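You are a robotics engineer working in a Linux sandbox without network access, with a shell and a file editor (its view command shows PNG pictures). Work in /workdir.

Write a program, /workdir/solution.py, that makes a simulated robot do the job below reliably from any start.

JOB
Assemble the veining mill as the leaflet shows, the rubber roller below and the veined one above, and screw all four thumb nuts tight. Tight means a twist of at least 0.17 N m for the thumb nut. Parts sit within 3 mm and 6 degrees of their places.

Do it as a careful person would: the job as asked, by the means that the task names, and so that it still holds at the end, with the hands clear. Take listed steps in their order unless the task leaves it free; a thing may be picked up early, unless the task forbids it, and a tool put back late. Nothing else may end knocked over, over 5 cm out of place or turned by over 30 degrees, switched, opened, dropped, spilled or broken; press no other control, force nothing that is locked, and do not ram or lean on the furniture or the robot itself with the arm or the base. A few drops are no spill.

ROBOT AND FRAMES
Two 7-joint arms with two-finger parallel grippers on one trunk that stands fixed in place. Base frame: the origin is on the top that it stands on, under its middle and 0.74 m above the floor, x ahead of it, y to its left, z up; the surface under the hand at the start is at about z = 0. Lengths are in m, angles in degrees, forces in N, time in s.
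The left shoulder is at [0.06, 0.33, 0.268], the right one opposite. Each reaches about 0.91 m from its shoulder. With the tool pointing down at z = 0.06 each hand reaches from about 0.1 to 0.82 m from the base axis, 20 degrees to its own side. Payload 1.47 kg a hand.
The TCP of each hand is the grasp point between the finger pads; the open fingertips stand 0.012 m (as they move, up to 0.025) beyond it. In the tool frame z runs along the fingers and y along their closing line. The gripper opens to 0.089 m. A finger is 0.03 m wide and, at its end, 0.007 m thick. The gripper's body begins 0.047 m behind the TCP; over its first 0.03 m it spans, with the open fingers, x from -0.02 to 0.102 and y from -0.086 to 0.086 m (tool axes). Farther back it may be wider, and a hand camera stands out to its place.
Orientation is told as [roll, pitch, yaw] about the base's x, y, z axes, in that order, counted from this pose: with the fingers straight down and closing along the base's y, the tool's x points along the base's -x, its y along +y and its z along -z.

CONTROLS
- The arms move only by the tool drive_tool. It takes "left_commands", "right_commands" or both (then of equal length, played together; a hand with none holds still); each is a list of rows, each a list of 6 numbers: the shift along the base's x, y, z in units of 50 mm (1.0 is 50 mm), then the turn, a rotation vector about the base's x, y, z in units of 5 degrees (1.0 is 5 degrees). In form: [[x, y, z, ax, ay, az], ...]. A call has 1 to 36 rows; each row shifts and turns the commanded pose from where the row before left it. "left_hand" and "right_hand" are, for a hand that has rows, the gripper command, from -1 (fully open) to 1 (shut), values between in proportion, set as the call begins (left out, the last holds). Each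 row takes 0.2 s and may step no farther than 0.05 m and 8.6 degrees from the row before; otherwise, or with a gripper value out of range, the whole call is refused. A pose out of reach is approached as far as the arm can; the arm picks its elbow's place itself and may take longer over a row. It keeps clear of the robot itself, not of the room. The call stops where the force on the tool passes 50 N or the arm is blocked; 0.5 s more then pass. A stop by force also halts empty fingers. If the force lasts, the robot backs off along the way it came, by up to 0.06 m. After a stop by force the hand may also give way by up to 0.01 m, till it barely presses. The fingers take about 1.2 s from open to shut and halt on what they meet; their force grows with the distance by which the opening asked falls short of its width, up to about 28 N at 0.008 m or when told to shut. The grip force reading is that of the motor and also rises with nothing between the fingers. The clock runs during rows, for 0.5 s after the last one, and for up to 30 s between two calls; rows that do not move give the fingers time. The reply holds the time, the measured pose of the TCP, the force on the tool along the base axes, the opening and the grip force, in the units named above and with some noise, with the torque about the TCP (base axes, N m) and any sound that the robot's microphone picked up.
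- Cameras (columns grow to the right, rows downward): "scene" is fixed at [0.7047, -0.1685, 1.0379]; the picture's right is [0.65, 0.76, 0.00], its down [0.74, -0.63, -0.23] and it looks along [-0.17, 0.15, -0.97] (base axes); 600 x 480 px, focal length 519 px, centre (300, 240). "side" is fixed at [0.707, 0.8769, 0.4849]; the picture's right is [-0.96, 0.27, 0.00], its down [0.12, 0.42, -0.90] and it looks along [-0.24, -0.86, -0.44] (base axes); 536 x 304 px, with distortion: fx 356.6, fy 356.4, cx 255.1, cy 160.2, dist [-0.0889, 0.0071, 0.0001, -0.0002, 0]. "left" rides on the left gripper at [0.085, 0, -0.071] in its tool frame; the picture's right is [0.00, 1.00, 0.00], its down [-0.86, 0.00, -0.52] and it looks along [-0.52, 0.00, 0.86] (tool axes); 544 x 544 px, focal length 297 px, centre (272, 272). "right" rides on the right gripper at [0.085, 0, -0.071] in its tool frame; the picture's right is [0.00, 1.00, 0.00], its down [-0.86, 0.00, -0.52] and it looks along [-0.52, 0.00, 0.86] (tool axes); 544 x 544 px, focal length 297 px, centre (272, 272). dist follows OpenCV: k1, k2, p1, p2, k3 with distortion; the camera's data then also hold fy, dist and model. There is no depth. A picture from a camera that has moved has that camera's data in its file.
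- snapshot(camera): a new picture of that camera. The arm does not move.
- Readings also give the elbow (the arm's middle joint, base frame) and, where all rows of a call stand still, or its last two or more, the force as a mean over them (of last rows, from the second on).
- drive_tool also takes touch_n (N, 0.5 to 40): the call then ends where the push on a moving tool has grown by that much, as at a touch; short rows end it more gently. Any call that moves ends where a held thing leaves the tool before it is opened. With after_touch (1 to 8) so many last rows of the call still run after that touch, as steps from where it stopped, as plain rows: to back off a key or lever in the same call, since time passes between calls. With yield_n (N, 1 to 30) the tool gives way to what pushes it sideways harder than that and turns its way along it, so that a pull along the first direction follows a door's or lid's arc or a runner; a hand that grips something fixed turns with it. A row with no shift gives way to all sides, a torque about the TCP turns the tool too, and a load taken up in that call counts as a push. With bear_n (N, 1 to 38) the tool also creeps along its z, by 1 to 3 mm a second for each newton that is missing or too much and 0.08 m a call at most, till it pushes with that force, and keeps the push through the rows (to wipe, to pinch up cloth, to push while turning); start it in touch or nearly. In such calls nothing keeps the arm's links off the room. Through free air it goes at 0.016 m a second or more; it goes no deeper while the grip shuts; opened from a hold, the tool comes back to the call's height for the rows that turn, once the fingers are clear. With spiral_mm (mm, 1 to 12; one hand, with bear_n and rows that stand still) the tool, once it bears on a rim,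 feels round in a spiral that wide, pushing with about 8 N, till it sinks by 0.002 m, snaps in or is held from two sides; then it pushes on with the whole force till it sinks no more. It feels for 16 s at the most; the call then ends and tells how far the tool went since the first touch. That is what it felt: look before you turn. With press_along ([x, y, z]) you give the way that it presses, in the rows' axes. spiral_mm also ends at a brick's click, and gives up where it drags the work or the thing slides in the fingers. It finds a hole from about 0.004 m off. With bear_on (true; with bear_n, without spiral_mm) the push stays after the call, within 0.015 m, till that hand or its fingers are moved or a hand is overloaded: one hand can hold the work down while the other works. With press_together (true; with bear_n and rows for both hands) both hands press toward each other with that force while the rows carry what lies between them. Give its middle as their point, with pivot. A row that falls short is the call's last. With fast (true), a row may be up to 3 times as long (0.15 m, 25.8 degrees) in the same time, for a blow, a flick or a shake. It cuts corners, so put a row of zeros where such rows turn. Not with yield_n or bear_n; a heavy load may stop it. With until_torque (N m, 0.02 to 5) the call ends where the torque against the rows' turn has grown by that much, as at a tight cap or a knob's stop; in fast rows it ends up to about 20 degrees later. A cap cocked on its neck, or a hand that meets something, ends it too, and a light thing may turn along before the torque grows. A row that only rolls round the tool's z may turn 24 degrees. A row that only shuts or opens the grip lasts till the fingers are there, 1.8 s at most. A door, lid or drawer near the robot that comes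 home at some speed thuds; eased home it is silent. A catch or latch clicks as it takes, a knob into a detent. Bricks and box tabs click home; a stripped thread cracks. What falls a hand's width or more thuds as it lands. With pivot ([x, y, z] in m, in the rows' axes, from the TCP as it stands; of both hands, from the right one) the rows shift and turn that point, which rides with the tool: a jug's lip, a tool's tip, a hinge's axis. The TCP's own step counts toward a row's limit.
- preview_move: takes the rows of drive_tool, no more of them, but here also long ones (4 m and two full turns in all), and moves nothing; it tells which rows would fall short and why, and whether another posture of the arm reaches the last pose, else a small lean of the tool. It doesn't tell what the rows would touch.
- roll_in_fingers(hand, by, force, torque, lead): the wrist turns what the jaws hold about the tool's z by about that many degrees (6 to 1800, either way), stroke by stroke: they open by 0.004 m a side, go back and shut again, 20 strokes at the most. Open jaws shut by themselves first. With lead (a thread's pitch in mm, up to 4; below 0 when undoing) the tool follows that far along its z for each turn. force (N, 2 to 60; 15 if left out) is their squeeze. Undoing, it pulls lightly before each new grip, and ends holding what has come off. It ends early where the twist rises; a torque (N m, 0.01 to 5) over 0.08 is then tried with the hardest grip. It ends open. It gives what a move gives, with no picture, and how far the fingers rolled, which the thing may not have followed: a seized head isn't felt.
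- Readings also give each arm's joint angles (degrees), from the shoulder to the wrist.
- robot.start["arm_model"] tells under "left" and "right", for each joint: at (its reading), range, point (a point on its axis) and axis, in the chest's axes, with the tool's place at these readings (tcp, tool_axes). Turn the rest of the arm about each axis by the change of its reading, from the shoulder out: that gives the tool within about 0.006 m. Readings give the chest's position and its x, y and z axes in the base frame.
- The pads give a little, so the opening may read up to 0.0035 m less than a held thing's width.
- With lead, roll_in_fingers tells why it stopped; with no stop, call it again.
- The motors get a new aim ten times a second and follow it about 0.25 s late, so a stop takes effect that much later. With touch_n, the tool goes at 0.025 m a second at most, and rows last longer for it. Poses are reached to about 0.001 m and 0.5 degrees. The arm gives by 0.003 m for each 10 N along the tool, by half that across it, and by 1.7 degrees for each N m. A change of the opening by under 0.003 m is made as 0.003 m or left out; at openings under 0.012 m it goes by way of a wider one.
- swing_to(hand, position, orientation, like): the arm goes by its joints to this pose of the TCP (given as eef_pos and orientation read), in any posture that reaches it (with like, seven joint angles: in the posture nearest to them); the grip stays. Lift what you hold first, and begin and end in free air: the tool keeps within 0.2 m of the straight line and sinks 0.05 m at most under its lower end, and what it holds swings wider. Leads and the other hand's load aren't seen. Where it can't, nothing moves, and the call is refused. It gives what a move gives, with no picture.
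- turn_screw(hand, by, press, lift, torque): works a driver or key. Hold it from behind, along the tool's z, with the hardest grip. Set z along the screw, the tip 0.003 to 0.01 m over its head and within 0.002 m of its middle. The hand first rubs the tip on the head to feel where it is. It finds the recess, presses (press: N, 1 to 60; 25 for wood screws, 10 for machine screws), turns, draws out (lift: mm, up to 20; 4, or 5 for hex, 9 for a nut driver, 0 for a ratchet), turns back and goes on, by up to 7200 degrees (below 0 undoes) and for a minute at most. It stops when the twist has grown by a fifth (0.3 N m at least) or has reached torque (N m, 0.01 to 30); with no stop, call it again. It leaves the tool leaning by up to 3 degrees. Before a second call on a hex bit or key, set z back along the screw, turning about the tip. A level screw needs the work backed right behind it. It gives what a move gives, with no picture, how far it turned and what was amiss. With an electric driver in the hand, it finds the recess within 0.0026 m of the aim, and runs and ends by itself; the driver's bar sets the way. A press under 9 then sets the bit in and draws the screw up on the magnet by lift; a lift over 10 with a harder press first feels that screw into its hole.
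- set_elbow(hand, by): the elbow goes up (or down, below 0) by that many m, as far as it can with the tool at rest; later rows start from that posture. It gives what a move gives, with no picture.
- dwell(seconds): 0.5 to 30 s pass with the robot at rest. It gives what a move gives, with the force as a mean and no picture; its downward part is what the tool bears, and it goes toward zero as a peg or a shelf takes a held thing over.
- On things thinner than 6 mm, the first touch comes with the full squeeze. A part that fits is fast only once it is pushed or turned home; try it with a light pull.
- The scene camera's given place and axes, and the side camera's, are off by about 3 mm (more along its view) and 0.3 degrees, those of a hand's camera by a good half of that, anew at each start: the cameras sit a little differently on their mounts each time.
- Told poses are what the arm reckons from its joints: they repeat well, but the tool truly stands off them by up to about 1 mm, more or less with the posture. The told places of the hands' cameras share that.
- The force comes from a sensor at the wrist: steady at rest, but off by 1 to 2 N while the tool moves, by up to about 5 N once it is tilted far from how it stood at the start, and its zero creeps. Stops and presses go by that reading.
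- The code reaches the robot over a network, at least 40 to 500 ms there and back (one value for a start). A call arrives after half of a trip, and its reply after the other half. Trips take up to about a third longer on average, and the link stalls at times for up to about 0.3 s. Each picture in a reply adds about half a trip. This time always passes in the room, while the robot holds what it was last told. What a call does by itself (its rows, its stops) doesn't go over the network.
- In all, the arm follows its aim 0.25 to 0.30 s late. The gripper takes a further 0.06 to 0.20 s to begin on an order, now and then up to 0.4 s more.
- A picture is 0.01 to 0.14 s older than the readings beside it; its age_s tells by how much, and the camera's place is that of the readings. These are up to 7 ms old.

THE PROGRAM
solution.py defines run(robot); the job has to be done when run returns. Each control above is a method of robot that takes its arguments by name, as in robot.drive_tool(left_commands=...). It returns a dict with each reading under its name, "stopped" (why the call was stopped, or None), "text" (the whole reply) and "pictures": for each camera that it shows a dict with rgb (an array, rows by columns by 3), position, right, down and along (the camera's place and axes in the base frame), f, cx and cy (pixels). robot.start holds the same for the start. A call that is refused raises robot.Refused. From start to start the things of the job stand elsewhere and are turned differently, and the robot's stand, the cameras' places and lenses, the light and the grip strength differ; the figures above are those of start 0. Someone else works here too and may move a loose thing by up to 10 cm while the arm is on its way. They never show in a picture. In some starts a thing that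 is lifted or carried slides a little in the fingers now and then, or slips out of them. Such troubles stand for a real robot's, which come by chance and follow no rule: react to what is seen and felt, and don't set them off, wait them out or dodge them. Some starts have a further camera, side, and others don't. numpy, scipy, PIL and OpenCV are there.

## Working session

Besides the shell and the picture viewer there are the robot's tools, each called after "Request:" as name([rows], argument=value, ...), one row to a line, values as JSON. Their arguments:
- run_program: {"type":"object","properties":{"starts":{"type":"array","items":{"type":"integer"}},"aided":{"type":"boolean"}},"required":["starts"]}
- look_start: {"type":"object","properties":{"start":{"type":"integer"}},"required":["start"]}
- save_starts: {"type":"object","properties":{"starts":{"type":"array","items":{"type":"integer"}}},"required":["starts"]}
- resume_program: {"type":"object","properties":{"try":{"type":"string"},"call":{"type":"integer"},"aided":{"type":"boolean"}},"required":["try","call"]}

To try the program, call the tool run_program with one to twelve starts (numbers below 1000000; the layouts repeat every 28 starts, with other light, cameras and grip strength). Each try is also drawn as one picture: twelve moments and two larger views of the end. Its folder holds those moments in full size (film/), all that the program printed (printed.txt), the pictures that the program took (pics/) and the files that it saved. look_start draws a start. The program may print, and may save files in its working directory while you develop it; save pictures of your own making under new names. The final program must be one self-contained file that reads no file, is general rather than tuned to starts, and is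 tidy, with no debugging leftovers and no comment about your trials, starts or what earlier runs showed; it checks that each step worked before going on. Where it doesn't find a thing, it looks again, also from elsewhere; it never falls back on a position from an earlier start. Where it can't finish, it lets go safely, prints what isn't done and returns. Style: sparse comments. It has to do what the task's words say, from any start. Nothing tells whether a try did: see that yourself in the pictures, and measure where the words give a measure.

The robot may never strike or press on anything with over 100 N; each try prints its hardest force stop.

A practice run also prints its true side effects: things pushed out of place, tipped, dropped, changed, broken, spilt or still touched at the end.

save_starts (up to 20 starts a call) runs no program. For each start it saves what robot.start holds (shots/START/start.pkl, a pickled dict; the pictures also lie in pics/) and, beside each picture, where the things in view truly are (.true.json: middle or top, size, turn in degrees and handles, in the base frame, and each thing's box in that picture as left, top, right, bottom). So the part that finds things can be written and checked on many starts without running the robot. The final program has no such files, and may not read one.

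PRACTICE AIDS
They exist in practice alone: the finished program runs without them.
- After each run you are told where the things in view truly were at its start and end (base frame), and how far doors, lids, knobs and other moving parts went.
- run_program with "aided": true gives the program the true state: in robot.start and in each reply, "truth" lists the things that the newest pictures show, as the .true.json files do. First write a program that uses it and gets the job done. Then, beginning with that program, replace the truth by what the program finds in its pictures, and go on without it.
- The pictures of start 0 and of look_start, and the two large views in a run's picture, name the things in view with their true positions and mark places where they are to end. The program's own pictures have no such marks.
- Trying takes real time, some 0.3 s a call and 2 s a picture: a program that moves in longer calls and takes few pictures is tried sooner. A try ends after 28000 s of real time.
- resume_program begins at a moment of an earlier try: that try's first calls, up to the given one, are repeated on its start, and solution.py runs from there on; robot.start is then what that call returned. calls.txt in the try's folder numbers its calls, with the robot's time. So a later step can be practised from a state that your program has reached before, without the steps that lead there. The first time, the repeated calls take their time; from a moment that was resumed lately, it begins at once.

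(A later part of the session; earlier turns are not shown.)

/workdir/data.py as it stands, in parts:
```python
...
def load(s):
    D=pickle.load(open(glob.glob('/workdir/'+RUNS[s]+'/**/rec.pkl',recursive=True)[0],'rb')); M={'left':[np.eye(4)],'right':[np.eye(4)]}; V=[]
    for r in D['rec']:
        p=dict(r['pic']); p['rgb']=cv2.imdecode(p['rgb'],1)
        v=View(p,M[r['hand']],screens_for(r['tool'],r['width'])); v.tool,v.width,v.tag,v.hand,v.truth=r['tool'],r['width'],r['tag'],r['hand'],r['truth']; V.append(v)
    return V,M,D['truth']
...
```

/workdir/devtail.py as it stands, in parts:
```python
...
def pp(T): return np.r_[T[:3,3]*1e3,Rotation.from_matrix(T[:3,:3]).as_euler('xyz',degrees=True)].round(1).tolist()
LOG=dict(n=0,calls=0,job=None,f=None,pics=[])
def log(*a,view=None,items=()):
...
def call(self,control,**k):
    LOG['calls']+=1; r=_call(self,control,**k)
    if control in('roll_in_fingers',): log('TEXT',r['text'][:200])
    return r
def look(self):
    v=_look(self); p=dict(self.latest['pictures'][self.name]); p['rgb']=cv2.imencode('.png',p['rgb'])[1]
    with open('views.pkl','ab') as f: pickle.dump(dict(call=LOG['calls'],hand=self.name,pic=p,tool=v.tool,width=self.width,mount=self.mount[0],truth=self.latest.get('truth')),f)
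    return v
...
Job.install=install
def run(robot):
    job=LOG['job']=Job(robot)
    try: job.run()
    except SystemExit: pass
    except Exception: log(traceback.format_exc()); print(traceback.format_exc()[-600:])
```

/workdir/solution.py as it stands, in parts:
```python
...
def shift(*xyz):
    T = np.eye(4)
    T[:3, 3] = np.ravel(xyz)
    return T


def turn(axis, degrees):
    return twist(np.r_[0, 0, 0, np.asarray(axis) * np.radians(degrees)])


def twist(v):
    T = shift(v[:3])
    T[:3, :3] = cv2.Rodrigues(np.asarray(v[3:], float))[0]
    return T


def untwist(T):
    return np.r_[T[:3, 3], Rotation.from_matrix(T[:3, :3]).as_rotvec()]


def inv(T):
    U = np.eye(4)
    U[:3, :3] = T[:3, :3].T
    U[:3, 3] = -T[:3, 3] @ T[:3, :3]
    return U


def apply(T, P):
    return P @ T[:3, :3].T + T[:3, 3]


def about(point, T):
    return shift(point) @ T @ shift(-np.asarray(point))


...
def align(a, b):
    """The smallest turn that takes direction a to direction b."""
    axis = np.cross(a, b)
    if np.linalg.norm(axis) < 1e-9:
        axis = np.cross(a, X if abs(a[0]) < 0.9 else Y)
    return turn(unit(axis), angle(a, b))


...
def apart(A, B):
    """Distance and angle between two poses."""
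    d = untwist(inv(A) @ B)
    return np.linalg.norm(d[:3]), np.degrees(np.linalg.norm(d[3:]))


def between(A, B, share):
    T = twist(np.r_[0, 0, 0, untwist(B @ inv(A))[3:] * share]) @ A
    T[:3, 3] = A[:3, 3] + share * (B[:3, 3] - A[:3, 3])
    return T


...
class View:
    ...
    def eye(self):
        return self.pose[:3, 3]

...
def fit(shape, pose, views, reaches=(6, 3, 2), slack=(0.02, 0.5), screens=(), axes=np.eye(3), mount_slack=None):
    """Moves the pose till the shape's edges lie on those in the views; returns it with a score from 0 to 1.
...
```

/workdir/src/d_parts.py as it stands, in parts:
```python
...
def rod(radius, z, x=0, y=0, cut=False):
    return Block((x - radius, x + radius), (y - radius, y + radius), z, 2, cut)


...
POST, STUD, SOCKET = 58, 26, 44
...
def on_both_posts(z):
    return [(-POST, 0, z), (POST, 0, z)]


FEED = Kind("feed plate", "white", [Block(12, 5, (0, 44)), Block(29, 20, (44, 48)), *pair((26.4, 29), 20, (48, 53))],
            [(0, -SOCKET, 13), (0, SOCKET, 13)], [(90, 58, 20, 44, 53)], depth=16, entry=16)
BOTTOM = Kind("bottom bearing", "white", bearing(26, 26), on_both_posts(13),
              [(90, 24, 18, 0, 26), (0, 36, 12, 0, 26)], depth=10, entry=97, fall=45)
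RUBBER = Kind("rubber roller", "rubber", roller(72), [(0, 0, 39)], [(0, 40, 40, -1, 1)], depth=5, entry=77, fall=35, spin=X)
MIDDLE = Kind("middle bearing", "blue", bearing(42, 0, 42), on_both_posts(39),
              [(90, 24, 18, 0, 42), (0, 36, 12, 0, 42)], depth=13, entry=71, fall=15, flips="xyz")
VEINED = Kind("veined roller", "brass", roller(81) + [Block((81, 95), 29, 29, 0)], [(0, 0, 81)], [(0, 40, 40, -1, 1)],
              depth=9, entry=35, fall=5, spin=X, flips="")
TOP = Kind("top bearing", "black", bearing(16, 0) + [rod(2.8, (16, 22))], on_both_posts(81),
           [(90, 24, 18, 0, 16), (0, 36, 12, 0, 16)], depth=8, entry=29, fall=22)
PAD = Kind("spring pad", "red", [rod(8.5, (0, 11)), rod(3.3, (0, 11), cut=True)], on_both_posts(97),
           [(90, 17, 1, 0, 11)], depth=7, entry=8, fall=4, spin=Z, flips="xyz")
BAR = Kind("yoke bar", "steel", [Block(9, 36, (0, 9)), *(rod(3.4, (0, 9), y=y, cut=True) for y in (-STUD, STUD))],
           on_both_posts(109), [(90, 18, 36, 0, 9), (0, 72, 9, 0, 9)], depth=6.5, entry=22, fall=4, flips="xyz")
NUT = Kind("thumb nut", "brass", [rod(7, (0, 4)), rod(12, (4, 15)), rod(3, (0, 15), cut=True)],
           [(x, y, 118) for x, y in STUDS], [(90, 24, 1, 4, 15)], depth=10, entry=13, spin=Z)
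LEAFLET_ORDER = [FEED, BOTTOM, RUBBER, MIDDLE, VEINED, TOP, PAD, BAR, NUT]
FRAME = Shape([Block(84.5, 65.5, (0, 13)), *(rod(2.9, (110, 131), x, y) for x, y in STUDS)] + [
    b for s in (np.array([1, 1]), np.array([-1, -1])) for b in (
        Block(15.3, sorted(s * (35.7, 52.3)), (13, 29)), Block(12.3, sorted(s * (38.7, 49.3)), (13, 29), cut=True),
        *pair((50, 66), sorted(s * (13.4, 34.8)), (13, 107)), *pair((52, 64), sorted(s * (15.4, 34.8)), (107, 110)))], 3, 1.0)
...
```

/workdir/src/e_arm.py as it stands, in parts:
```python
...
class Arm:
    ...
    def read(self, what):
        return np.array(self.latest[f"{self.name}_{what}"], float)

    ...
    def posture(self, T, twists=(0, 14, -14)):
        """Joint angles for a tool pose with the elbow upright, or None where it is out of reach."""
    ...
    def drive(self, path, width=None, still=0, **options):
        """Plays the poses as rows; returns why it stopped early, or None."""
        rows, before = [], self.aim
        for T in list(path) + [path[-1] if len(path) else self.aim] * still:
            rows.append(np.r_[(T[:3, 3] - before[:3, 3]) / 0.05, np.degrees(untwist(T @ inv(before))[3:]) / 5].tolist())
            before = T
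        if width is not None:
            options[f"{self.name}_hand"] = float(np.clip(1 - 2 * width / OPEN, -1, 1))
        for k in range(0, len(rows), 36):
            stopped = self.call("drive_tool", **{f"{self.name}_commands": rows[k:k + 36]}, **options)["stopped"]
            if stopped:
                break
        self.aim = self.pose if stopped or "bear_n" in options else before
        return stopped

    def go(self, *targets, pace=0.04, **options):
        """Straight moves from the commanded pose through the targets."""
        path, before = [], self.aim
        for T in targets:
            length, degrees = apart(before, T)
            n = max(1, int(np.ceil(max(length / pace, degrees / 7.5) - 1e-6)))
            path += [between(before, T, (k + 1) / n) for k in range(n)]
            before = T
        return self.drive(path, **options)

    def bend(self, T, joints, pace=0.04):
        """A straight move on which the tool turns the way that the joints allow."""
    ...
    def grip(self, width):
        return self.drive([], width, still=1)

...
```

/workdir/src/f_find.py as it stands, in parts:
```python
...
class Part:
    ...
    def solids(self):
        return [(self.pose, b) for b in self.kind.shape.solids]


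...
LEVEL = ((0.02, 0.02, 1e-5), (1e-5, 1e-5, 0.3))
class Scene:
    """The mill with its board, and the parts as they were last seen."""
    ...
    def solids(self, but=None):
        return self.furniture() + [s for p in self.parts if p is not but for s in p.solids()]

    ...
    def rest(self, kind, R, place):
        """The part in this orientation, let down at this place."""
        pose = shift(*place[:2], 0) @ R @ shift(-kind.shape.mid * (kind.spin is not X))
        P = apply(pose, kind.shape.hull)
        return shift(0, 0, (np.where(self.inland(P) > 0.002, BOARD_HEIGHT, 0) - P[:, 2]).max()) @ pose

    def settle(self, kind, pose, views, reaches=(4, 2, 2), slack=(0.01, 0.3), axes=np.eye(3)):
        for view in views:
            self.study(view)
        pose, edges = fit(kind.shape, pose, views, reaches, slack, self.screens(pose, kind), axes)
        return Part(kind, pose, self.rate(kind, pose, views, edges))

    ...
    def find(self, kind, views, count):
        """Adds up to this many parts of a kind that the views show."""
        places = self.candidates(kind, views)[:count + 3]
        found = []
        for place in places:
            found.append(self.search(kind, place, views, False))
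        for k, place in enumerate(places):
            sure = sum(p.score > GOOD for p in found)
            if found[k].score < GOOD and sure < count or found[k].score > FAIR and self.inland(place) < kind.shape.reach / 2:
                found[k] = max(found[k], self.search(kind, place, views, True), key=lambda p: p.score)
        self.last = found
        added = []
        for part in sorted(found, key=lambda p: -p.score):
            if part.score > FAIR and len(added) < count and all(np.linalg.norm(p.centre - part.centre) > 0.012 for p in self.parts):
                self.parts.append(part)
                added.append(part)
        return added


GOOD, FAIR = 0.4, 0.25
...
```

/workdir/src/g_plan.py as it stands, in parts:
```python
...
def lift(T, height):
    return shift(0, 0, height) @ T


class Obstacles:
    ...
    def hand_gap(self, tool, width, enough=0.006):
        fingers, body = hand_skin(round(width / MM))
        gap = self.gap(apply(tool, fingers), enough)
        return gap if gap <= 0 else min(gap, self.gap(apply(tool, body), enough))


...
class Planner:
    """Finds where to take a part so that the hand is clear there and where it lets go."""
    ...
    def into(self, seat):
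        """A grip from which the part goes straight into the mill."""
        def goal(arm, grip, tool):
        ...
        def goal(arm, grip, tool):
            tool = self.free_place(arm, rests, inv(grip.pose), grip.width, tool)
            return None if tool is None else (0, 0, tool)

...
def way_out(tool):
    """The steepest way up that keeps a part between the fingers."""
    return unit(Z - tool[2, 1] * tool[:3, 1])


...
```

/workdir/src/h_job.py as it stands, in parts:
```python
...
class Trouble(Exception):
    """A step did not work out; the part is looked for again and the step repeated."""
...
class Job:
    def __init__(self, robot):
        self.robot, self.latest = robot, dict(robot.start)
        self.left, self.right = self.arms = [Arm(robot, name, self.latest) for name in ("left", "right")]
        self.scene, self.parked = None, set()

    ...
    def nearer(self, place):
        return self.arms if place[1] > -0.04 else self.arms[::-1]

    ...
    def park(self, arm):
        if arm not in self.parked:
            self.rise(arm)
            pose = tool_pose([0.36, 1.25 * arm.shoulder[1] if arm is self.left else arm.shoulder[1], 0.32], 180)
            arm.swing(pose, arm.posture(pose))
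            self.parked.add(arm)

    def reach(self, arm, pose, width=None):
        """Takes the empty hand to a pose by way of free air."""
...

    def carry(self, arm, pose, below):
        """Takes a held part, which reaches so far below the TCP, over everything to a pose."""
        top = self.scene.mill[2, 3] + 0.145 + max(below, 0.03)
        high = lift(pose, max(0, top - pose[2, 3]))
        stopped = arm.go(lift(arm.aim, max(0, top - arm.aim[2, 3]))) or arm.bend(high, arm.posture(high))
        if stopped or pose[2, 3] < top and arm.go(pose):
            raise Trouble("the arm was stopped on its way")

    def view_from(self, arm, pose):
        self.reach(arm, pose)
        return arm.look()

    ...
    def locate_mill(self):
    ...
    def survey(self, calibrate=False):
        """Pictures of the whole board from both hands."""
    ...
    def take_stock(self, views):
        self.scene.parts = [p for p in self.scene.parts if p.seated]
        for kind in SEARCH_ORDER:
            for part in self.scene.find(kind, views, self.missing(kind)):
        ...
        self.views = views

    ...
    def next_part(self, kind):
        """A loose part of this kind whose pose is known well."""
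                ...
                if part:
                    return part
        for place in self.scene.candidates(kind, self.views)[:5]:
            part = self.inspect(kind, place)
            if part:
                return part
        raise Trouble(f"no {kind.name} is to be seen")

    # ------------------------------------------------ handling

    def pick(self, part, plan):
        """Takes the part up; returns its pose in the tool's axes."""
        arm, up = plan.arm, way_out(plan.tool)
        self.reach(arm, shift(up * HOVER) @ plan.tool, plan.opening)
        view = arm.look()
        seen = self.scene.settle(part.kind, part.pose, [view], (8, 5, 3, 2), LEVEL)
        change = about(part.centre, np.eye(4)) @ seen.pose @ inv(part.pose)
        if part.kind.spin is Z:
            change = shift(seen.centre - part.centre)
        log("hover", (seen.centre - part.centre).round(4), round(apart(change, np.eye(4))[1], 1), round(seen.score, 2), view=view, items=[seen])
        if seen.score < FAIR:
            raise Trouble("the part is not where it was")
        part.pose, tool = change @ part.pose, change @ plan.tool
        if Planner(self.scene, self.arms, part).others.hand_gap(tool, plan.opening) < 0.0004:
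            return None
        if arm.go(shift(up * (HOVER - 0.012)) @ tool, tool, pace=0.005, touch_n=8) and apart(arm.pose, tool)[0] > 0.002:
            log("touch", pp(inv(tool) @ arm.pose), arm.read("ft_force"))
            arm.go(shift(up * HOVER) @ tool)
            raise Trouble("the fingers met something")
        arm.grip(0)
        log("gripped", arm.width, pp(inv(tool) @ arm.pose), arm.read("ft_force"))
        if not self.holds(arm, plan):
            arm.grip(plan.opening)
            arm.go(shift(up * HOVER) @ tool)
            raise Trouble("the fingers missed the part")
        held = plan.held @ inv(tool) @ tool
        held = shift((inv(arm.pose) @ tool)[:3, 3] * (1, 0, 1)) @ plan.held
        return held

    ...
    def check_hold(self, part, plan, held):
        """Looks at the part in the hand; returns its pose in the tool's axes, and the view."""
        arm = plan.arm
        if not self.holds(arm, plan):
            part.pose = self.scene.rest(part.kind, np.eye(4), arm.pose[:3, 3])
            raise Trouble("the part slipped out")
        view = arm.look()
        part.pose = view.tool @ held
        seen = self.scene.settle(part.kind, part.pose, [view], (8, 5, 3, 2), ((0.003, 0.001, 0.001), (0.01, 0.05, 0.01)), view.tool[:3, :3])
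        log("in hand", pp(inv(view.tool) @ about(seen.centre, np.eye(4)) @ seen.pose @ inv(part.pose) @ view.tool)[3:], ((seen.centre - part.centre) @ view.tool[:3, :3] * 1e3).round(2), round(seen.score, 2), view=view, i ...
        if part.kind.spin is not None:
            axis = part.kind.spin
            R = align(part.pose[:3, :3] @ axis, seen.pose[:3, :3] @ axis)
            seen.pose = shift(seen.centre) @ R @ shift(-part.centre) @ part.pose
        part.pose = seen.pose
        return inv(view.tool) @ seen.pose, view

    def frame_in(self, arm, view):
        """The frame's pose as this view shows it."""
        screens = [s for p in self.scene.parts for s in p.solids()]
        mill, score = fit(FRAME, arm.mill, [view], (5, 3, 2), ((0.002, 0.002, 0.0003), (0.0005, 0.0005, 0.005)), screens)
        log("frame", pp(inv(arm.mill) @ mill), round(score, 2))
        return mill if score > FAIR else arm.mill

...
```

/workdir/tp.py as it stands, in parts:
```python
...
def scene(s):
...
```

Request:
resume_program(try="014_start9", call=314)

```text
start 9: the program ran to its end; ended at 837 s after 48 calls; force stops 0; side effects: mill nut3 is still touched; picture: runs/015_start9/film.png
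truly, at the start (base frame, m): feed plate middle [0.603, 0.037, 0.036], turned -101.0 degrees; bottom bearing middle [0.439, 0.237, 0.022], turned -143.0 degrees; middle bearing middle [0.396, 0.427, 0.03], turned 36.0 degrees; top bearing middle [0.532, 0.017, 0.02], turned -172.0 degrees; spring pad middle [0.322, 0.067, 0.015], turned -110.0 degrees; yoke bar middle [0.352, 0.323, 0.014], turned -136.0 degrees; feed plate middle [0.596, -0.162, 0.036], turned -14.0 degrees; bottom bearing middle [0.527, -0.054, 0.022], turned -174.0 degrees; middle bearing middle [0.448, 0.376, 0.03], turned 9.0 degrees; top bearing middle [0.451, 0.322, 0.02], turned -141.0 degrees; spring pad middle [0.537, 0.171, 0.015], turned -63.0 degrees; yoke bar middle [0.598, 0.178, 0.014], turned 157.0 degrees; rubber roller middle [0.566, -0.322, 0.029], turned -129.0 degrees; veined roller middle [0.415, -0.234, 0.043], turned 90.0 degrees; thumb nut middle [0.597, 0.313, 0.017], turned -152.0 degrees; thumb nut middle [0.297, 0.383, 0.017], turned -170.0 degrees
truly, at the end (base frame, m): feed plate middle [0.381, 0.02, 0.05], turned -90.0 degrees; bottom bearing middle [0.426, 0.078, 0.036], turned -90.0 degrees; middle bearing middle [0.426, 0.078, 0.07], turned -90.0 degrees; top bearing middle [0.425, -0.038, 0.102], turned -90.0 degrees; spring pad middle [0.425, 0.079, 0.112], turned -56.0 degrees; yoke bar middle [0.426, 0.079, 0.124], turned -90.0 degrees; feed plate middle [0.469, 0.02, 0.05], turned -90.0 degrees; bottom bearing middle [0.426, -0.038, 0.036], turned -90.0 degrees; middle bearing middle [0.426, -0.038, 0.07], turned -90.0 degrees; top bearing middle [0.426, 0.078, 0.102], turned -90.0 degrees; spring pad middle [0.425, -0.037, 0.112], turned -22.0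 degrees; yoke bar middle [0.426, -0.037, 0.123], turned 90.0 degrees; rubber roller middle [0.425, 0.021, 0.049], turned -90.0 degrees; veined roller middle [0.426, 0.033, 0.091], turned 90.0 degrees; thumb nut middle [0.597, 0.313, 0.017], turned -152.0 degrees; thumb nut middle [0.297, 0.383, 0.017], turned -170.0 degrees
start 145.9 0.0 [-0.3 -0.3  0.4] 0.0377 0.1605
back -69.8 0.01 [-0.1 -0.3  0.5] 0.0377 0.1601
grip -69.8 -0.02 [-1.7 -0.9  0.8] 0.0247 0.1602
+2 -71.5 0.12 [-0.8 -0.8  0.8] 0.0247 0.1602
+4 -73.7 0.2 [-0.8 -0.4  0.8] 0.0247 0.1601
+6 -75.5 0.12 [-0.8 -0.5  0.8] 0.0247 0.1601
+8 -77.6 0.13 [-0.5 -0.4  0.5] 0.0247 0.1601
+10 -79.6 0.17 [-0.1 -0.6  1. ] 0.0247 0.1601
+12 -81.6 0.1 [-0.5 -0.4  0.6] 0.0247 0.1601
+14 -83.6 0.08 [-0.3 -0.9  0.5] 0.0247 0.1601
+16 -85.6 0.07 [-0.4 -0.3  0.6] 0.0247 0.1601
+18 -87.6 0.08 [-0.3 -0.6  0.4] 0.0247 0.1601
+20 -90.0 0.01 [-1.1 -3.2  0.8] 0.0245 0.1599
+22 -91.9 0.06 [-3.7  0.7  1.8] 0.0245 0.1599
+24 -93.8 0.1 [-1.7  0.2  0.9] 0.024 0.1599
+26 -95.7 0.17 [-3.7  0.1  1.5] 0.024 0.1599
+28 -97.6 0.22 [-3.7 -0.6  0.8] 0.0245 0.1599
-4 -94.3 -0.13 [-4.2  1.2  2. ] 0.024 0.1599
-8 -90.2 -0.13 [-0.9 -0.5  0.6] 0.0245 0.1598
-12 -85.9 -0.07 [ 0.  -0.4  0.9] 0.0245 0.1598
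-16 -82.0 -0.03 [ 0.1 -0.4  1. ] 0.0245 0.1598
-20 -78.0 -0.05 [-0.4 -0.6  1. ] 0.0245 0.1598
-24 -74.0 0.01 [-0.3  0.   0.9] 0.0245 0.1598
-28 -70.0 0.0 [ 0.2 -0.4  0.9] 0.0245 0.1598
-32 -66.0 0.02 [-0.4 -0.5  0.7] 0.0245 0.1598
-36 -62.0 0.0 [-0.3 -0.2  1. ] 0.0245 0.1598
-40 -57.9 0.0 [ 0.3 -0.2  0.8] 0.0245 0.1599
-44 -53.8 0.01 [-0.4 -0.2  1. ] 0.0245 0.1599
-48 -49.7 0.01 [-0.5 -0.5  1. ] 0.0245 0.1599
-52 -46.1 0.01 [-0.4 -0.1  0.8] 0.0245 0.1599
-56 -42.0 0.01 [0.1 0.1 0.7] 0.0245 0.1599
+7 -48.8 -0.01 [-0.8 -0.7  0.9] 0.0245 0.1599
+14 -56.0 -0.01 [ 0.  -0.5  0.7] 0.0245 0.1599
+21 -63.0 0.04 [-1.  -0.8  1. ] 0.0245 0.1599
+28 -69.7 0.02 [-0.9 -0.5  1. ] 0.0245 0.1598
+35 -76.7 0.07 [-1.  -0.6  1. ] 0.0245 0.1598
+42 -83.6 0.13 [-0.7 -0.4  0.6] 0.024 0.1599
+49 -90.6 0.11 [-1.3 -0.3  0.7] 0.0245 0.1599
+56 -97.8 0.22 [-3.1  0.9  1.2] 0.0245 0.1599
+63 -104.5 0.16 [-1.2 -0.3  0.5] 0.0247 0.1599
+70 -111.4 0.13 [-3.4  0.3  1.1] 0.0247 0.1599
+77 -118.9 0.06 [-3.1  0.6  0.9] 0.0245 0.1598
+84 -125.7 0.18 [-4.4  1.   1.3] 0.0245 0.1597
+91 -132.5 0.2 [-3.9  1.9  1.8] 0.0247 0.1596
+98 -139.4 0.15 [-3.4  2.1  1.8] 0.0247 0.1594
```

```bash
cd /workdir; cat runs/015_start9/printed.txt | cut -c1-200
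```

```text
start 145.9 0.0 [-0.3 -0.3  0.4] 0.0377 0.1605
back -69.8 0.01 [-0.1 -0.3  0.5] 0.0377 0.1601
grip -69.8 -0.02 [-1.7 -0.9  0.8] 0.0247 0.1602
+2 -71.5 0.12 [-0.8 -0.8  0.8] 0.0247 0.1602
+4 -73.7 0.2 [-0.8 -0.4  0.8] 0.0247 0.1601
+6 -75.5 0.12 [-0.8 -0.5  0.8] 0.0247 0.1601
+8 -77.6 0.13 [-0.5 -0.4  0.5] 0.0247 0.1601
+10 -79.6 0.17 [-0.1 -0.6  1. ] 0.0247 0.1601
+12 -81.6 0.1 [-0.5 -0.4  0.6] 0.0247 0.1601
+14 -83.6 0.08 [-0.3 -0.9  0.5] 0.0247 0.1601
+16 -85.6 0.07 [-0.4 -0.3  0.6] 0.0247 0.1601
+18 -87.6 0.08 [-0.3 -0.6  0.4] 0.0247 0.1601
+20 -90.0 0.01 [-1.1 -3.2  0.8] 0.0245 0.1599
+22 -91.9 0.06 [-3.7  0.7  1.8] 0.0245 0.1599
+24 -93.8 0.1 [-1.7  0.2  0.9] 0.024 0.1599
+26 -95.7 0.17 [-3.7  0.1  1.5] 0.024 0.1599
+28 -97.6 0.22 [-3.7 -0.6  0.8] 0.0245 0.1599
-4 -94.3 -0.13 [-4.2  1.2  2. ] 0.024 0.1599
-8 -90.2 -0.13 [-0.9 -0.5  0.6] 0.0245 0.1598
-12 -85.9 -0.07 [ 0.  -0.4  0.9] 0.0245 0.1598
-16 -82.0 -0.03 [ 0.1 -0.4  1. ] 0.0245 0.1598
-20 -78.0 -0.05 [-0.4 -0.6  1. ] 0.0245 0.1598
-24 -74.0 0.01 [-0.3  0.   0.9] 0.0245 0.1598
-28 -70.0 0.0 [ 0.2 -0.4  0.9] 0.0245 0.1598
-32 -66.0 0.02 [-0.4 -0.5  0.7] 0.0245 0.1598
-36 -62.0 0.0 [-0.3 -0.2  1. ] 0.0245 0.1598
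-40 -57.9 0.0 [ 0.3 -0.2  0.8] 0.0245 0.1599
-44 -53.8 0.01 [-0.4 -0.2  1. ] 0.0245 0.1599
-48 -49.7 0.01 [-0.5 -0.5  1. ] 0.0245 0.1599
-52 -46.1 0.01 [-0.4 -0.1  0.8] 0.0245 0.1599
-56 -42.0 0.01 [0.1 0.1 0.7] 0.0245 0.1599
+7 -48.8 -0.01 [-0.8 -0.7  0.9] 0.0245 0.1599
+14 -56.0 -0.01 [ 0.  -0.5  0.7] 0.0245 0.1599
+21 -63.0 0.04 [-1.  -0.8  1. ] 0.0245 0.1599
+28 -69.7 0.02 [-0.9 -0.5  1. ] 0.0245 0.1598
+35 -76.7 0.07 [-1.  -0.6  1. ] 0.0245 0.1598
+42 -83.6 0.13 [-0.7 -0.4  0.6] 0.024 0.1599
+49 -90.6 0.11 [-1.3 -0.3  0.7] 0.0245 0.1599
+56 -97.8 0.22 [-3.1  0.9  1.2] 0.0245 0.1599
+63 -104.5 0.16 [-1.2 -0.3  0.5] 0.0247 0.1599
+70 -111.4 0.13 [-3.4  0.3  1.1] 0.0247 0.1599
+77 -118.9 0.06 [-3.1  0.6  0.9] 0.0245 0.1598
+84 -125.7 0.18 [-4.4  1.   1.3] 0.0245 0.1597
+91 -132.5 0.2 [-3.9  1.9  1.8] 0.0247 0.1596
+98 -139.4 0.15 [-3.4  2.1  1.8] 0.0247 0.1594
```

```bash
cd /workdir; grep -n "down stopped" runs/013_start9/log.txt | cut -c150-300; python - <<'E'
import re
s=open('src/e_arm.py').read()
s=s.replace('''        self.aim = self.pose if stopped or "bear_n" in options else before
        return stopped
''','''        if stopped and "row's line" in stopped:
            path = [self.aim, *path]
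            line = [between(A, B, k / 10) for A, B in zip(path, path[1:]) for k in range(11)]
            self.aim = min(line, key=lambda T: np.dot(apart(T, self.pose), (1, 0.001)))
        else:
            self.aim = self.pose if stopped else before
        return stopped
''')
s=s.replace('''    def go(self, *targets, pace=0.04, **options):
        """Straight moves from the commanded pose through the targets."""
        path, before = [], self.aim
        for T in targets:
            length, degrees = apart(before, T)
            n = max(1, int(np.ceil(max(length / pace, degrees / 7.5) - 1e-6)))
''','''    def go(self, *targets, pace=0.04, **options):
        """Straight moves from the commanded pose through the targets; pace is a row's length, for all or for each."""
        path, before = [], self.aim
        for T, step in zip(targets, np.broadcast_to(pace, len(targets))):
            length, degrees = apart(before, T)
            n = max(1, int(np.ceil(max(length / step, degrees / 7.5) - 1e-6)))
''')
s=s.replace('''    def look(self):
''','''    def roll(self, degrees, **options):
        stopped = self.call("roll_in_fingers", hand=self.name, by=degrees, **options)["stopped"]
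        self.aim = self.pose
        return stopped

    def look(self):
''')
open('src/e_arm.py','w').write(s)
s=open('src/d_parts.py').read()
s=s.replace('[(0, -SOCKET, 13), (0, SOCKET, 13)]','[(0, -SOCKET, 13.5), (0, SOCKET, 13.5)]')
s=s.replace('on_both_posts(13),','on_both_posts(13.5),').replace('[(0, 0, 39)]','[(0, 0, 39.5)]').replace('on_both_posts(39),','on_both_posts(39.5),')
s=s.replace('[(0, 0, 81)]','[(0, 0, 81.5)]').replace('on_both_posts(81),','on_both_posts(81.5),').replace('on_both_posts(97),','on_both_posts(97.5),').replace('on_both_posts(109),','on_both_posts(110),').replace('(x, y, 118)','(x, y, 119)').replace('depth=10, entry=13, spin=Z','depth=10, entry=12, spin=Z').replace('depth=6.5, entry=22','depth=6.5, entry=21')
s=s.replace('rod(8.5, (0, 11))','rod(8.75, (0, 11))').replace('[(90, 17, 1, 0, 11)]','[(90, 17.5, 1, 0, 11)]').replace('rod(12, (4, 15))','rod(12.1, (4, 15))')
open('src/d_parts.py','w').write(s)
s=open('src/f_find.py').read()
s=s.replace("        self.last = found\n","")
open('src/f_find.py','w').write(s)
E
cat > /tmp/new_tail.py <<'E'
    # ------------------------------------------------ handling

    def holds(self, plan):
        return -0.004 < plan.arm.width - plan.width < 0.0025

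    def pick(self, part, plan):
        """Takes the part up, unless a closer look calls for another grip; returns its pose in the tool's axes."""
        arm, up = plan.arm, way_out(plan.tool)
        self.reach(arm, shift(up * HOVER) @ plan.tool, plan.opening)
        view = arm.look()
        seen = self.scene.settle(part.kind, part.pose, [view], (8, 5, 3, 2), LEVEL)
        change = shift(seen.centre - part.centre) if part.kind.spin is Z and part.tilt < 5 else seen.pose @ inv(part.pose)
        log("hover", (seen.centre - part.centre).round(4), round(apart(change, np.eye(4))[1], 1), round(seen.score, 2), view=view, items=[seen])
        if seen.score < min(FAIR, 0.6 * part.score):
            raise Trouble("the part is not where it was")
        part.pose, tool = change @ part.pose, change @ plan.tool
        if Planner(self.scene, self.arms, part).others.hand_gap(tool, plan.opening) < 0.0004:
            return None
        stopped = arm.go(shift(up * 0.025) @ tool, tool, pace=(0.005, 0.003), touch_n=7)
        if stopped and apart(arm.pose, tool)[0] > 0.002:
            log("touch", pp(inv(tool) @ arm.pose), arm.read("ft_force"))
            arm.go(shift(up * HOVER) @ tool)
            raise Trouble("the fingers met something")
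        arm.grip(0)
        log("gripped", arm.width, arm.read("grasp_force"), pp(inv(tool) @ arm.pose), arm.read("ft_force"))
        if not self.holds(plan):
            arm.grip(plan.opening)
            arm.go(shift(up * HOVER) @ tool)
            raise Trouble("the fingers missed the part")
        self.load = part, plan, tool
        return shift((inv(arm.pose) @ tool)[:3, 3] * (1, 0, 1)) @ plan.held

    def check_hold(self, part, plan, held):
        """Looks at the part in the hand; returns its pose in the tool's axes, and the view."""
        if not self.holds(plan):
            raise Trouble("the part slipped out")
        view = plan.arm.look()
        axes, part.pose = view.tool[:3, :3], view.tool @ held
        tries = [self.scene.settle(part.kind, part.pose, [view], (8, 5, 3, 2), IN_HAND, axes)]
        if tries[0].score < GOOD:
            tries += [self.scene.settle(part.kind, lift(view.tool @ about(held[:3, 3], turn(Y, a)) @ held, -drop), [view], (8, 5, 3, 2), IN_HAND, axes)
                      for a in (0, -12, 12) for drop in (0, 0.004, 0.008)]
        seen = max(tries, key=lambda p: p.score)
        moved, sight = (seen.centre - part.centre) @ axes, (seen.centre - view.eye) @ axes
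        turned = seen.pose @ inv(part.pose)
        if part.kind.spin is not None:
            turned = align(part.pose[:3, :3] @ part.kind.spin, seen.pose[:3, :3] @ part.kind.spin)
        turned = twist(np.r_[0, 0, 0, untwist(turned)[3:]])
        log("in hand", pp(inv(view.tool) @ turned @ view.tool)[3:], (moved * 1e3).round(2), round(seen.score, 2), view=view, items=[seen])
        if seen.score > FAIR:
            # Small differences along the line of sight, or in a small part's tilt, are within what one picture can tell.
            if abs(moved[2]) < 0.0018:
                moved -= sight * moved[2] / sight[2]
            if apart(turned, np.eye(4))[1] < np.degrees(0.0009 / part.kind.shape.reach) and part.kind.spin is Z:
                turned = np.eye(4)
            part.pose = shift(axes @ moved) @ about(part.centre, turned) @ part.pose
        return inv(view.tool) @ part.pose, view

    def frame_in(self, arm, view):
        """The frame's pose as this view shows it."""
        screens = [s for p in self.scene.parts for s in p.solids()]
        mill, score = fit(FRAME, arm.mill, [view], (5, 3, 2), ((0.002, 0.002, 0.0003), (0.0005, 0.0005, 0.005)), screens)
        log("frame", pp(inv(arm.mill) @ mill), round(score, 2))
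        return mill if score > FAIR else arm.mill

    def let_go(self, arm):
        self.load = None
        arm.grip(arm.width + 2 * SLACK + 0.001)
        arm.go(lift(arm.aim, 0.05))

    def stand(self, part, plan, held, goal):
        """Sets the held part down with the tool near this pose."""
        arm = plan.arm
        self.carry(plan, lift(goal, 0.03))
        held, _ = self.check_hold(part, plan, held)
        tool = goal @ plan.held @ inv(held)
        if apart(tool, goal)[1] > 10:
            tool = goal
        stopped = arm.go(lift(tool, 0.006), lift(tool, -0.003), pace=(0.005, 0.0015), touch_n=4)
        log("stand", bool(stopped), pp(inv(tool) @ arm.pose), arm.read("ft_force"))
        part.pose, part.inspected = arm.pose @ held, False
        self.let_go(arm)

    def put_back(self):
        """Frees the hand after a trouble: what it still holds goes back to where it came from."""
        if self.load:
            part, plan, tool = self.load
            try:
                if self.holds(plan):
                    self.stand(part, plan, plan.held, tool)
            except Trouble as trouble:
                log("trouble in put back", trouble)
            if self.load:
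                part.pose = self.scene.rest(part.kind, np.eye(4), plan.arm.pose[:3, 3])
                self.let_go(plan.arm)

    def feed(self, plan, tool, entry, stop):
        """Lowers the held part along its guides till it is at this height over its seat, feeling for the way in."""
        arm = plan.arm

        def height():
            return arm.pose[2, 3] - tool[2, 3]

        for aside in FEELING:
            line = shift(aside) @ tool
            arm.go(lift(line, min(height() + 0.003, entry + 0.004)), pace=0.005)
            for _ in range(6):
                before, end = height(), stop if stop > 0.002 and plan.goal[2, 3] > tool[2, 3] + 0.002 else stop - 0.002
                legs = [(h, step) for h, step in ((entry - 0.006, 0.0015), (stop + 0.004, 0.004), (end, 0.0015)) if end <= h < before]
                stopped = arm.go(*(lift(line, h) for h, _ in legs), pace=[step for _, step in legs], touch_n=7)
                log("down", bool(stopped), "height", round(height() * 1e3, 1), "stop", round(stop * 1e3, 1), ((arm.pose - line)[:2, 3] * 1e3).round(1), arm.read("ft_force"))
                if not self.holds(plan):
                    raise Trouble("the part slipped out")
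                if height() < stop + 0.0025:
                    return
                if before - height() < 0.001:
                    break
                line = shift(*np.clip((arm.pose - line)[:2, 3], -0.001, 0.001), 0) @ line
                arm.go(lift(line, height() + 0.0005))
        raise Trouble("the part does not go in")

    def insert(self, part, plan, held, seat):
        arm, kind = plan.arm, part.kind
        target = plan.goal @ plan.held
        fall = target[2, 3] - (self.scene.mill @ seat)[2, 3]
        place = inv(self.scene.mill) @ lift(target, -fall)
        self.carry(plan, lift(plan.goal, kind.entry + 0.012 - fall))
        held, view = self.check_hold(part, plan, held)
        tool = self.frame_in(arm, view) @ place @ inv(held)
        if apart(tool, lift(plan.goal, -fall))[1] > 12:
            raise Trouble("the part has turned in the fingers")
        self.feed(plan, tool, kind.entry, THREAD if kind is NUT else fall)
        part.pose = self.scene.mill @ place
        if kind is NUT:
            self.screw(arm, tool, held)
        self.let_go(arm)
        self.check_seat(arm, part, place)

    def check_seat(self, arm, part, place):
        view = arm.look()
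        mill = self.frame_in(arm, view)
        seen = self.scene.settle(part.kind, mill @ place, [view], (8, 5, 3, 2), ((0.0005, 0.0005, 0.01), 0.02))
        log("seated", pp(inv(mill @ place) @ seen.pose), round(seen.score, 2), view=view, items=[seen])
        part.seated = True

    def screw(self, arm, tool, held):
        self.load = None
        for _ in range(4):
            stopped = arm.roll(1800, lead=1.0, torque=0.25)
            log("roll", stopped, self.latest["fingers rolled"], pp(inv(tool) @ arm.pose))
            if stopped:
                break

    def choose(self, kind, seat):
        """A part and a plan for it; says too whether the plan ends in the seat."""
        part = self.next_part(kind)
        planner = Planner(self.scene, self.nearer(part.centre), part)
        direct = planner.into(seat)
        plan = direct or planner.aside([np.eye(4)])
        log("plan", kind.name, bool(direct), plan and (plan.arm.name, round(float(plan.cost), 1), round(float(plan.opening), 3), pp(plan.tool), pp(inv(plan.held)), pp(plan.goal)))
        if plan is None:
            part.inspected = False
            raise Trouble("there is no room to take the part")
        return part, plan, bool(direct)

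    def install(self, kind, seat):
        for _ in range(10):
            part = None
            try:
                part, plan, direct = self.choose(kind, seat)
                held = self.pick(part, plan)
                if held is not None and direct:
                    return self.insert(part, plan, held, seat)
                if held is not None:
                    self.stand(part, plan, held, plan.goal)
            except Trouble as trouble:
                log("trouble", trouble)
                last = trouble
                self.put_back()
                if part:
                    part.inspected = False
        raise Trouble(f"a {kind.name} could not be fitted")

    def run(self):
        self.locate_mill()
        self.take_stock(self.survey(calibrate=True))
        for kind in LEAFLET_ORDER:
            for seat in kind.seats:
                self.install(kind, seat)
        for arm in self.arms:
            self.park(arm)


SEARCH_ORDER = [VEINED, RUBBER, FEED, MIDDLE, PAD, TOP, NUT, BOTTOM, BAR]
SURE = 0.38
THREAD = 0.0055
IN_HAND = ((0.003, 0.001, 0.003), (0.01, 0.1, 0.01))
FEELING = [np.zeros(3)] + [r * turn(Z, a)[:3, 0] for r in (0.0012, 0.0024) for a in (0, 180, 90, 270, 45, 225, 135, 315)]
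E
python - <<'E'
s=open('/workdir/src/h_job.py').read()
s=s[:s.index('    # ------------------------------------------------ handling')]+open('/tmp/new_tail.py').read()
s=s.replace("self.scene, self.parked = None, set()","self.scene, self.load, self.parked = None, None, set()")
a=s.index('    def carry('); b=s.index('    def view_from(')
s=s[:a]+'''    def carry(self, plan, pose):
        """Takes the held part over everything to a pose."""
        arm, part = plan.arm, self.load[0]
        below = max(0.03, *(-apply(T @ plan.held, part.kind.shape.hull)[:, 2].min() + T[2, 3] for T in (arm.aim, pose)))
        top = self.scene.mill[2, 3] + 0.145 + below
        high = lift(pose, max(0, top - pose[2, 3]))
        joints = arm.posture(high)
        if joints is None:
            raise Trouble("a pose is out of reach")
        stopped = arm.go(lift(arm.aim, max(0, top - arm.aim[2, 3]))) or arm.bend(high, joints)
        stopped = stopped or pose[2, 3] < top and arm.go(pose)
        if stopped:
            log("carry", stopped, pp(arm.pose), arm.width)
            raise Trouble("the arm was stopped on its way")

'''+s[b:]
open('/workdir/src/h_job.py','w').write(s)
s=open('/workdir/devtail.py').read()
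s=s[:s.index('def run(robot):')]+'''def restore(robot,folder,call):
    states=[]
    with open(f'/workdir/runs/{folder}/states.pkl','rb') as f:
        while True:
            try: states.append(pickle.load(f))
            except EOFError: break
    st=[s for s in states if s['calls']<=call][-1]
    robot.start['pictures']={n:robot.snapshot(camera=n)['pictures'][n] for n in('left','right')}
    job=LOG['job']=Job(robot); LOG['calls']=call+2
    job.scene=Scene(st['mill']); job.scene.wood=st['wood']; kinds={k.name:k for k in LEAFLET_ORDER}
    for n,pose,score,seated,inspected in st['parts']:
        p=Part(kinds[n],pose,score); p.seated,p.inspected=seated,inspected; job.scene.parts.append(p)
    for a in job.arms:
        a.mount[0],a.mill,a.in_hand,_,parked=st['arms'][a.name]
        if parked: job.parked.add(a)
    job.views=[]
    return job
def carry_on(job):
    for kind in LEAFLET_ORDER:
        for seat in kind.seats[sum(p.seated and p.kind is kind for p in job.scene.parts):]: job.install(kind,seat)
    for a in job.arms: job.park(a)
def main(robot):
    job=LOG['job']=Job(robot); job.run()
def run(robot):
    try: main(robot)
    except SystemExit: pass
    except Exception: log(traceback.format_exc()); print(traceback.format_exc()[-300:])
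'''
open('/workdir/devtail.py','w').write(s)
E
cat build.sh; sh build.sh; cat >> solution.py <<'E'
def main(robot): carry_on(restore(robot,'013_start9',293))
E
```

```text
ne, as far along as the tool got height 0.3 fall 0.0 [-0.6, -0.1, -0.3, -0.0, -0.0, -0.1] [-1.3 -0.3  0.1] 
e, as far along as the tool got height 0.2 fall 0.0 [0.5, 0.3, -0.2, 0.0, 0.2, -0.1] [ 0.7 -0.5  1.3] 
ne, as far along as the tool got height 94.8 fall 35.2 [-0.8, -0.6, -94.8, 0.0, -0.1, -0.0] [-1.1 -0.2  0.7] 
ne, as far along as the tool got height 0.3 fall 0.0 [-0.5, 0.5, -0.3, 0.2, 0.2, -0.2] [-1.8 -1.2  0.9] 
line, as far along as the tool got height 0.8 fall 0.0 [-0.3, 0.2, -0.8, 0.0, -0.0, 0.0] [-0.2 -0.1 -2.1] 
ne, as far along as the tool got height 1.4 fall 0.0 [0.6, 0.3, -1.4, -0.0, 0.1, 0.1] [ 0.2 -0.5  0.6] 
cd /workdir; cat src/*.py devtail.py > solution.py; python -c "exec(open('solution.py').read())"
```

Request:
resume_program(try="013_start9", call=293, aided=true)

```text
start 9: the program ran to its end; ended at 1368 s after 90 calls; force stops 0; side effects: none; picture: runs/016_start9/film.png
truly, at the start (base frame, m): feed plate middle [0.603, 0.037, 0.036], turned -101.0 degrees; bottom bearing middle [0.439, 0.237, 0.022], turned -143.0 degrees; middle bearing middle [0.396, 0.427, 0.03], turned 36.0 degrees; top bearing middle [0.532, 0.017, 0.02], turned -172.0 degrees; spring pad middle [0.322, 0.067, 0.015], turned -110.0 degrees; yoke bar middle [0.352, 0.323, 0.014], turned -136.0 degrees; feed plate middle [0.596, -0.162, 0.036], turned -14.0 degrees; bottom bearing middle [0.527, -0.054, 0.022], turned -174.0 degrees; middle bearing middle [0.448, 0.376, 0.03], turned 9.0 degrees; top bearing middle [0.451, 0.322, 0.02], turned -141.0 degrees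; spring pad middle [0.537, 0.171, 0.015], turned -63.0 degrees; yoke bar middle [0.598, 0.178, 0.014], turned 157.0 degrees; rubber roller middle [0.566, -0.322, 0.029], turned -129.0 degrees; veined roller middle [0.415, -0.234, 0.043], turned 90.0 degrees; thumb nut middle [0.597, 0.313, 0.017], turned -152.0 degrees; thumb nut middle [0.297, 0.383, 0.017], turned -170.0 degrees
truly, at the end (base frame, m): feed plate middle [0.381, 0.02, 0.05], turned -90.0 degrees; bottom bearing middle [0.425, 0.078, 0.036], turned -90.0 degrees; middle bearing middle [0.425, 0.079, 0.07], turned -90.0 degrees; top bearing middle [0.425, -0.037, 0.102], turned -90.0 degrees; spring pad middle [0.425, 0.079, 0.112], turned -56.0 degrees; yoke bar middle [0.426, 0.079, 0.123], turned -90.0 degrees; feed plate middle [0.469, 0.02, 0.05], turned -90.0 degrees; bottom bearing middle [0.425, -0.038, 0.036], turned -90.0 degrees; middle bearing middle [0.425, -0.037, 0.07], turned -90.0 degrees; top bearing middle [0.425, 0.079, 0.102], turned -90.0 degrees; spring pad middle [0.424, -0.037, 0.112], turned -22.0 degrees; yoke bar middle [0.426, -0.037, 0.123], turned 90.0 degrees; rubber roller middle [0.424, 0.021, 0.049], turned -90.0 degrees; veined roller middle [0.425, 0.033, 0.091], turned 90.0 degrees; thumb nut middle [0.399, 0.078, 0.135], turned 117.0 degrees; thumb nut middle [0.451, 0.078, 0.135], turned -123.0 degrees
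```

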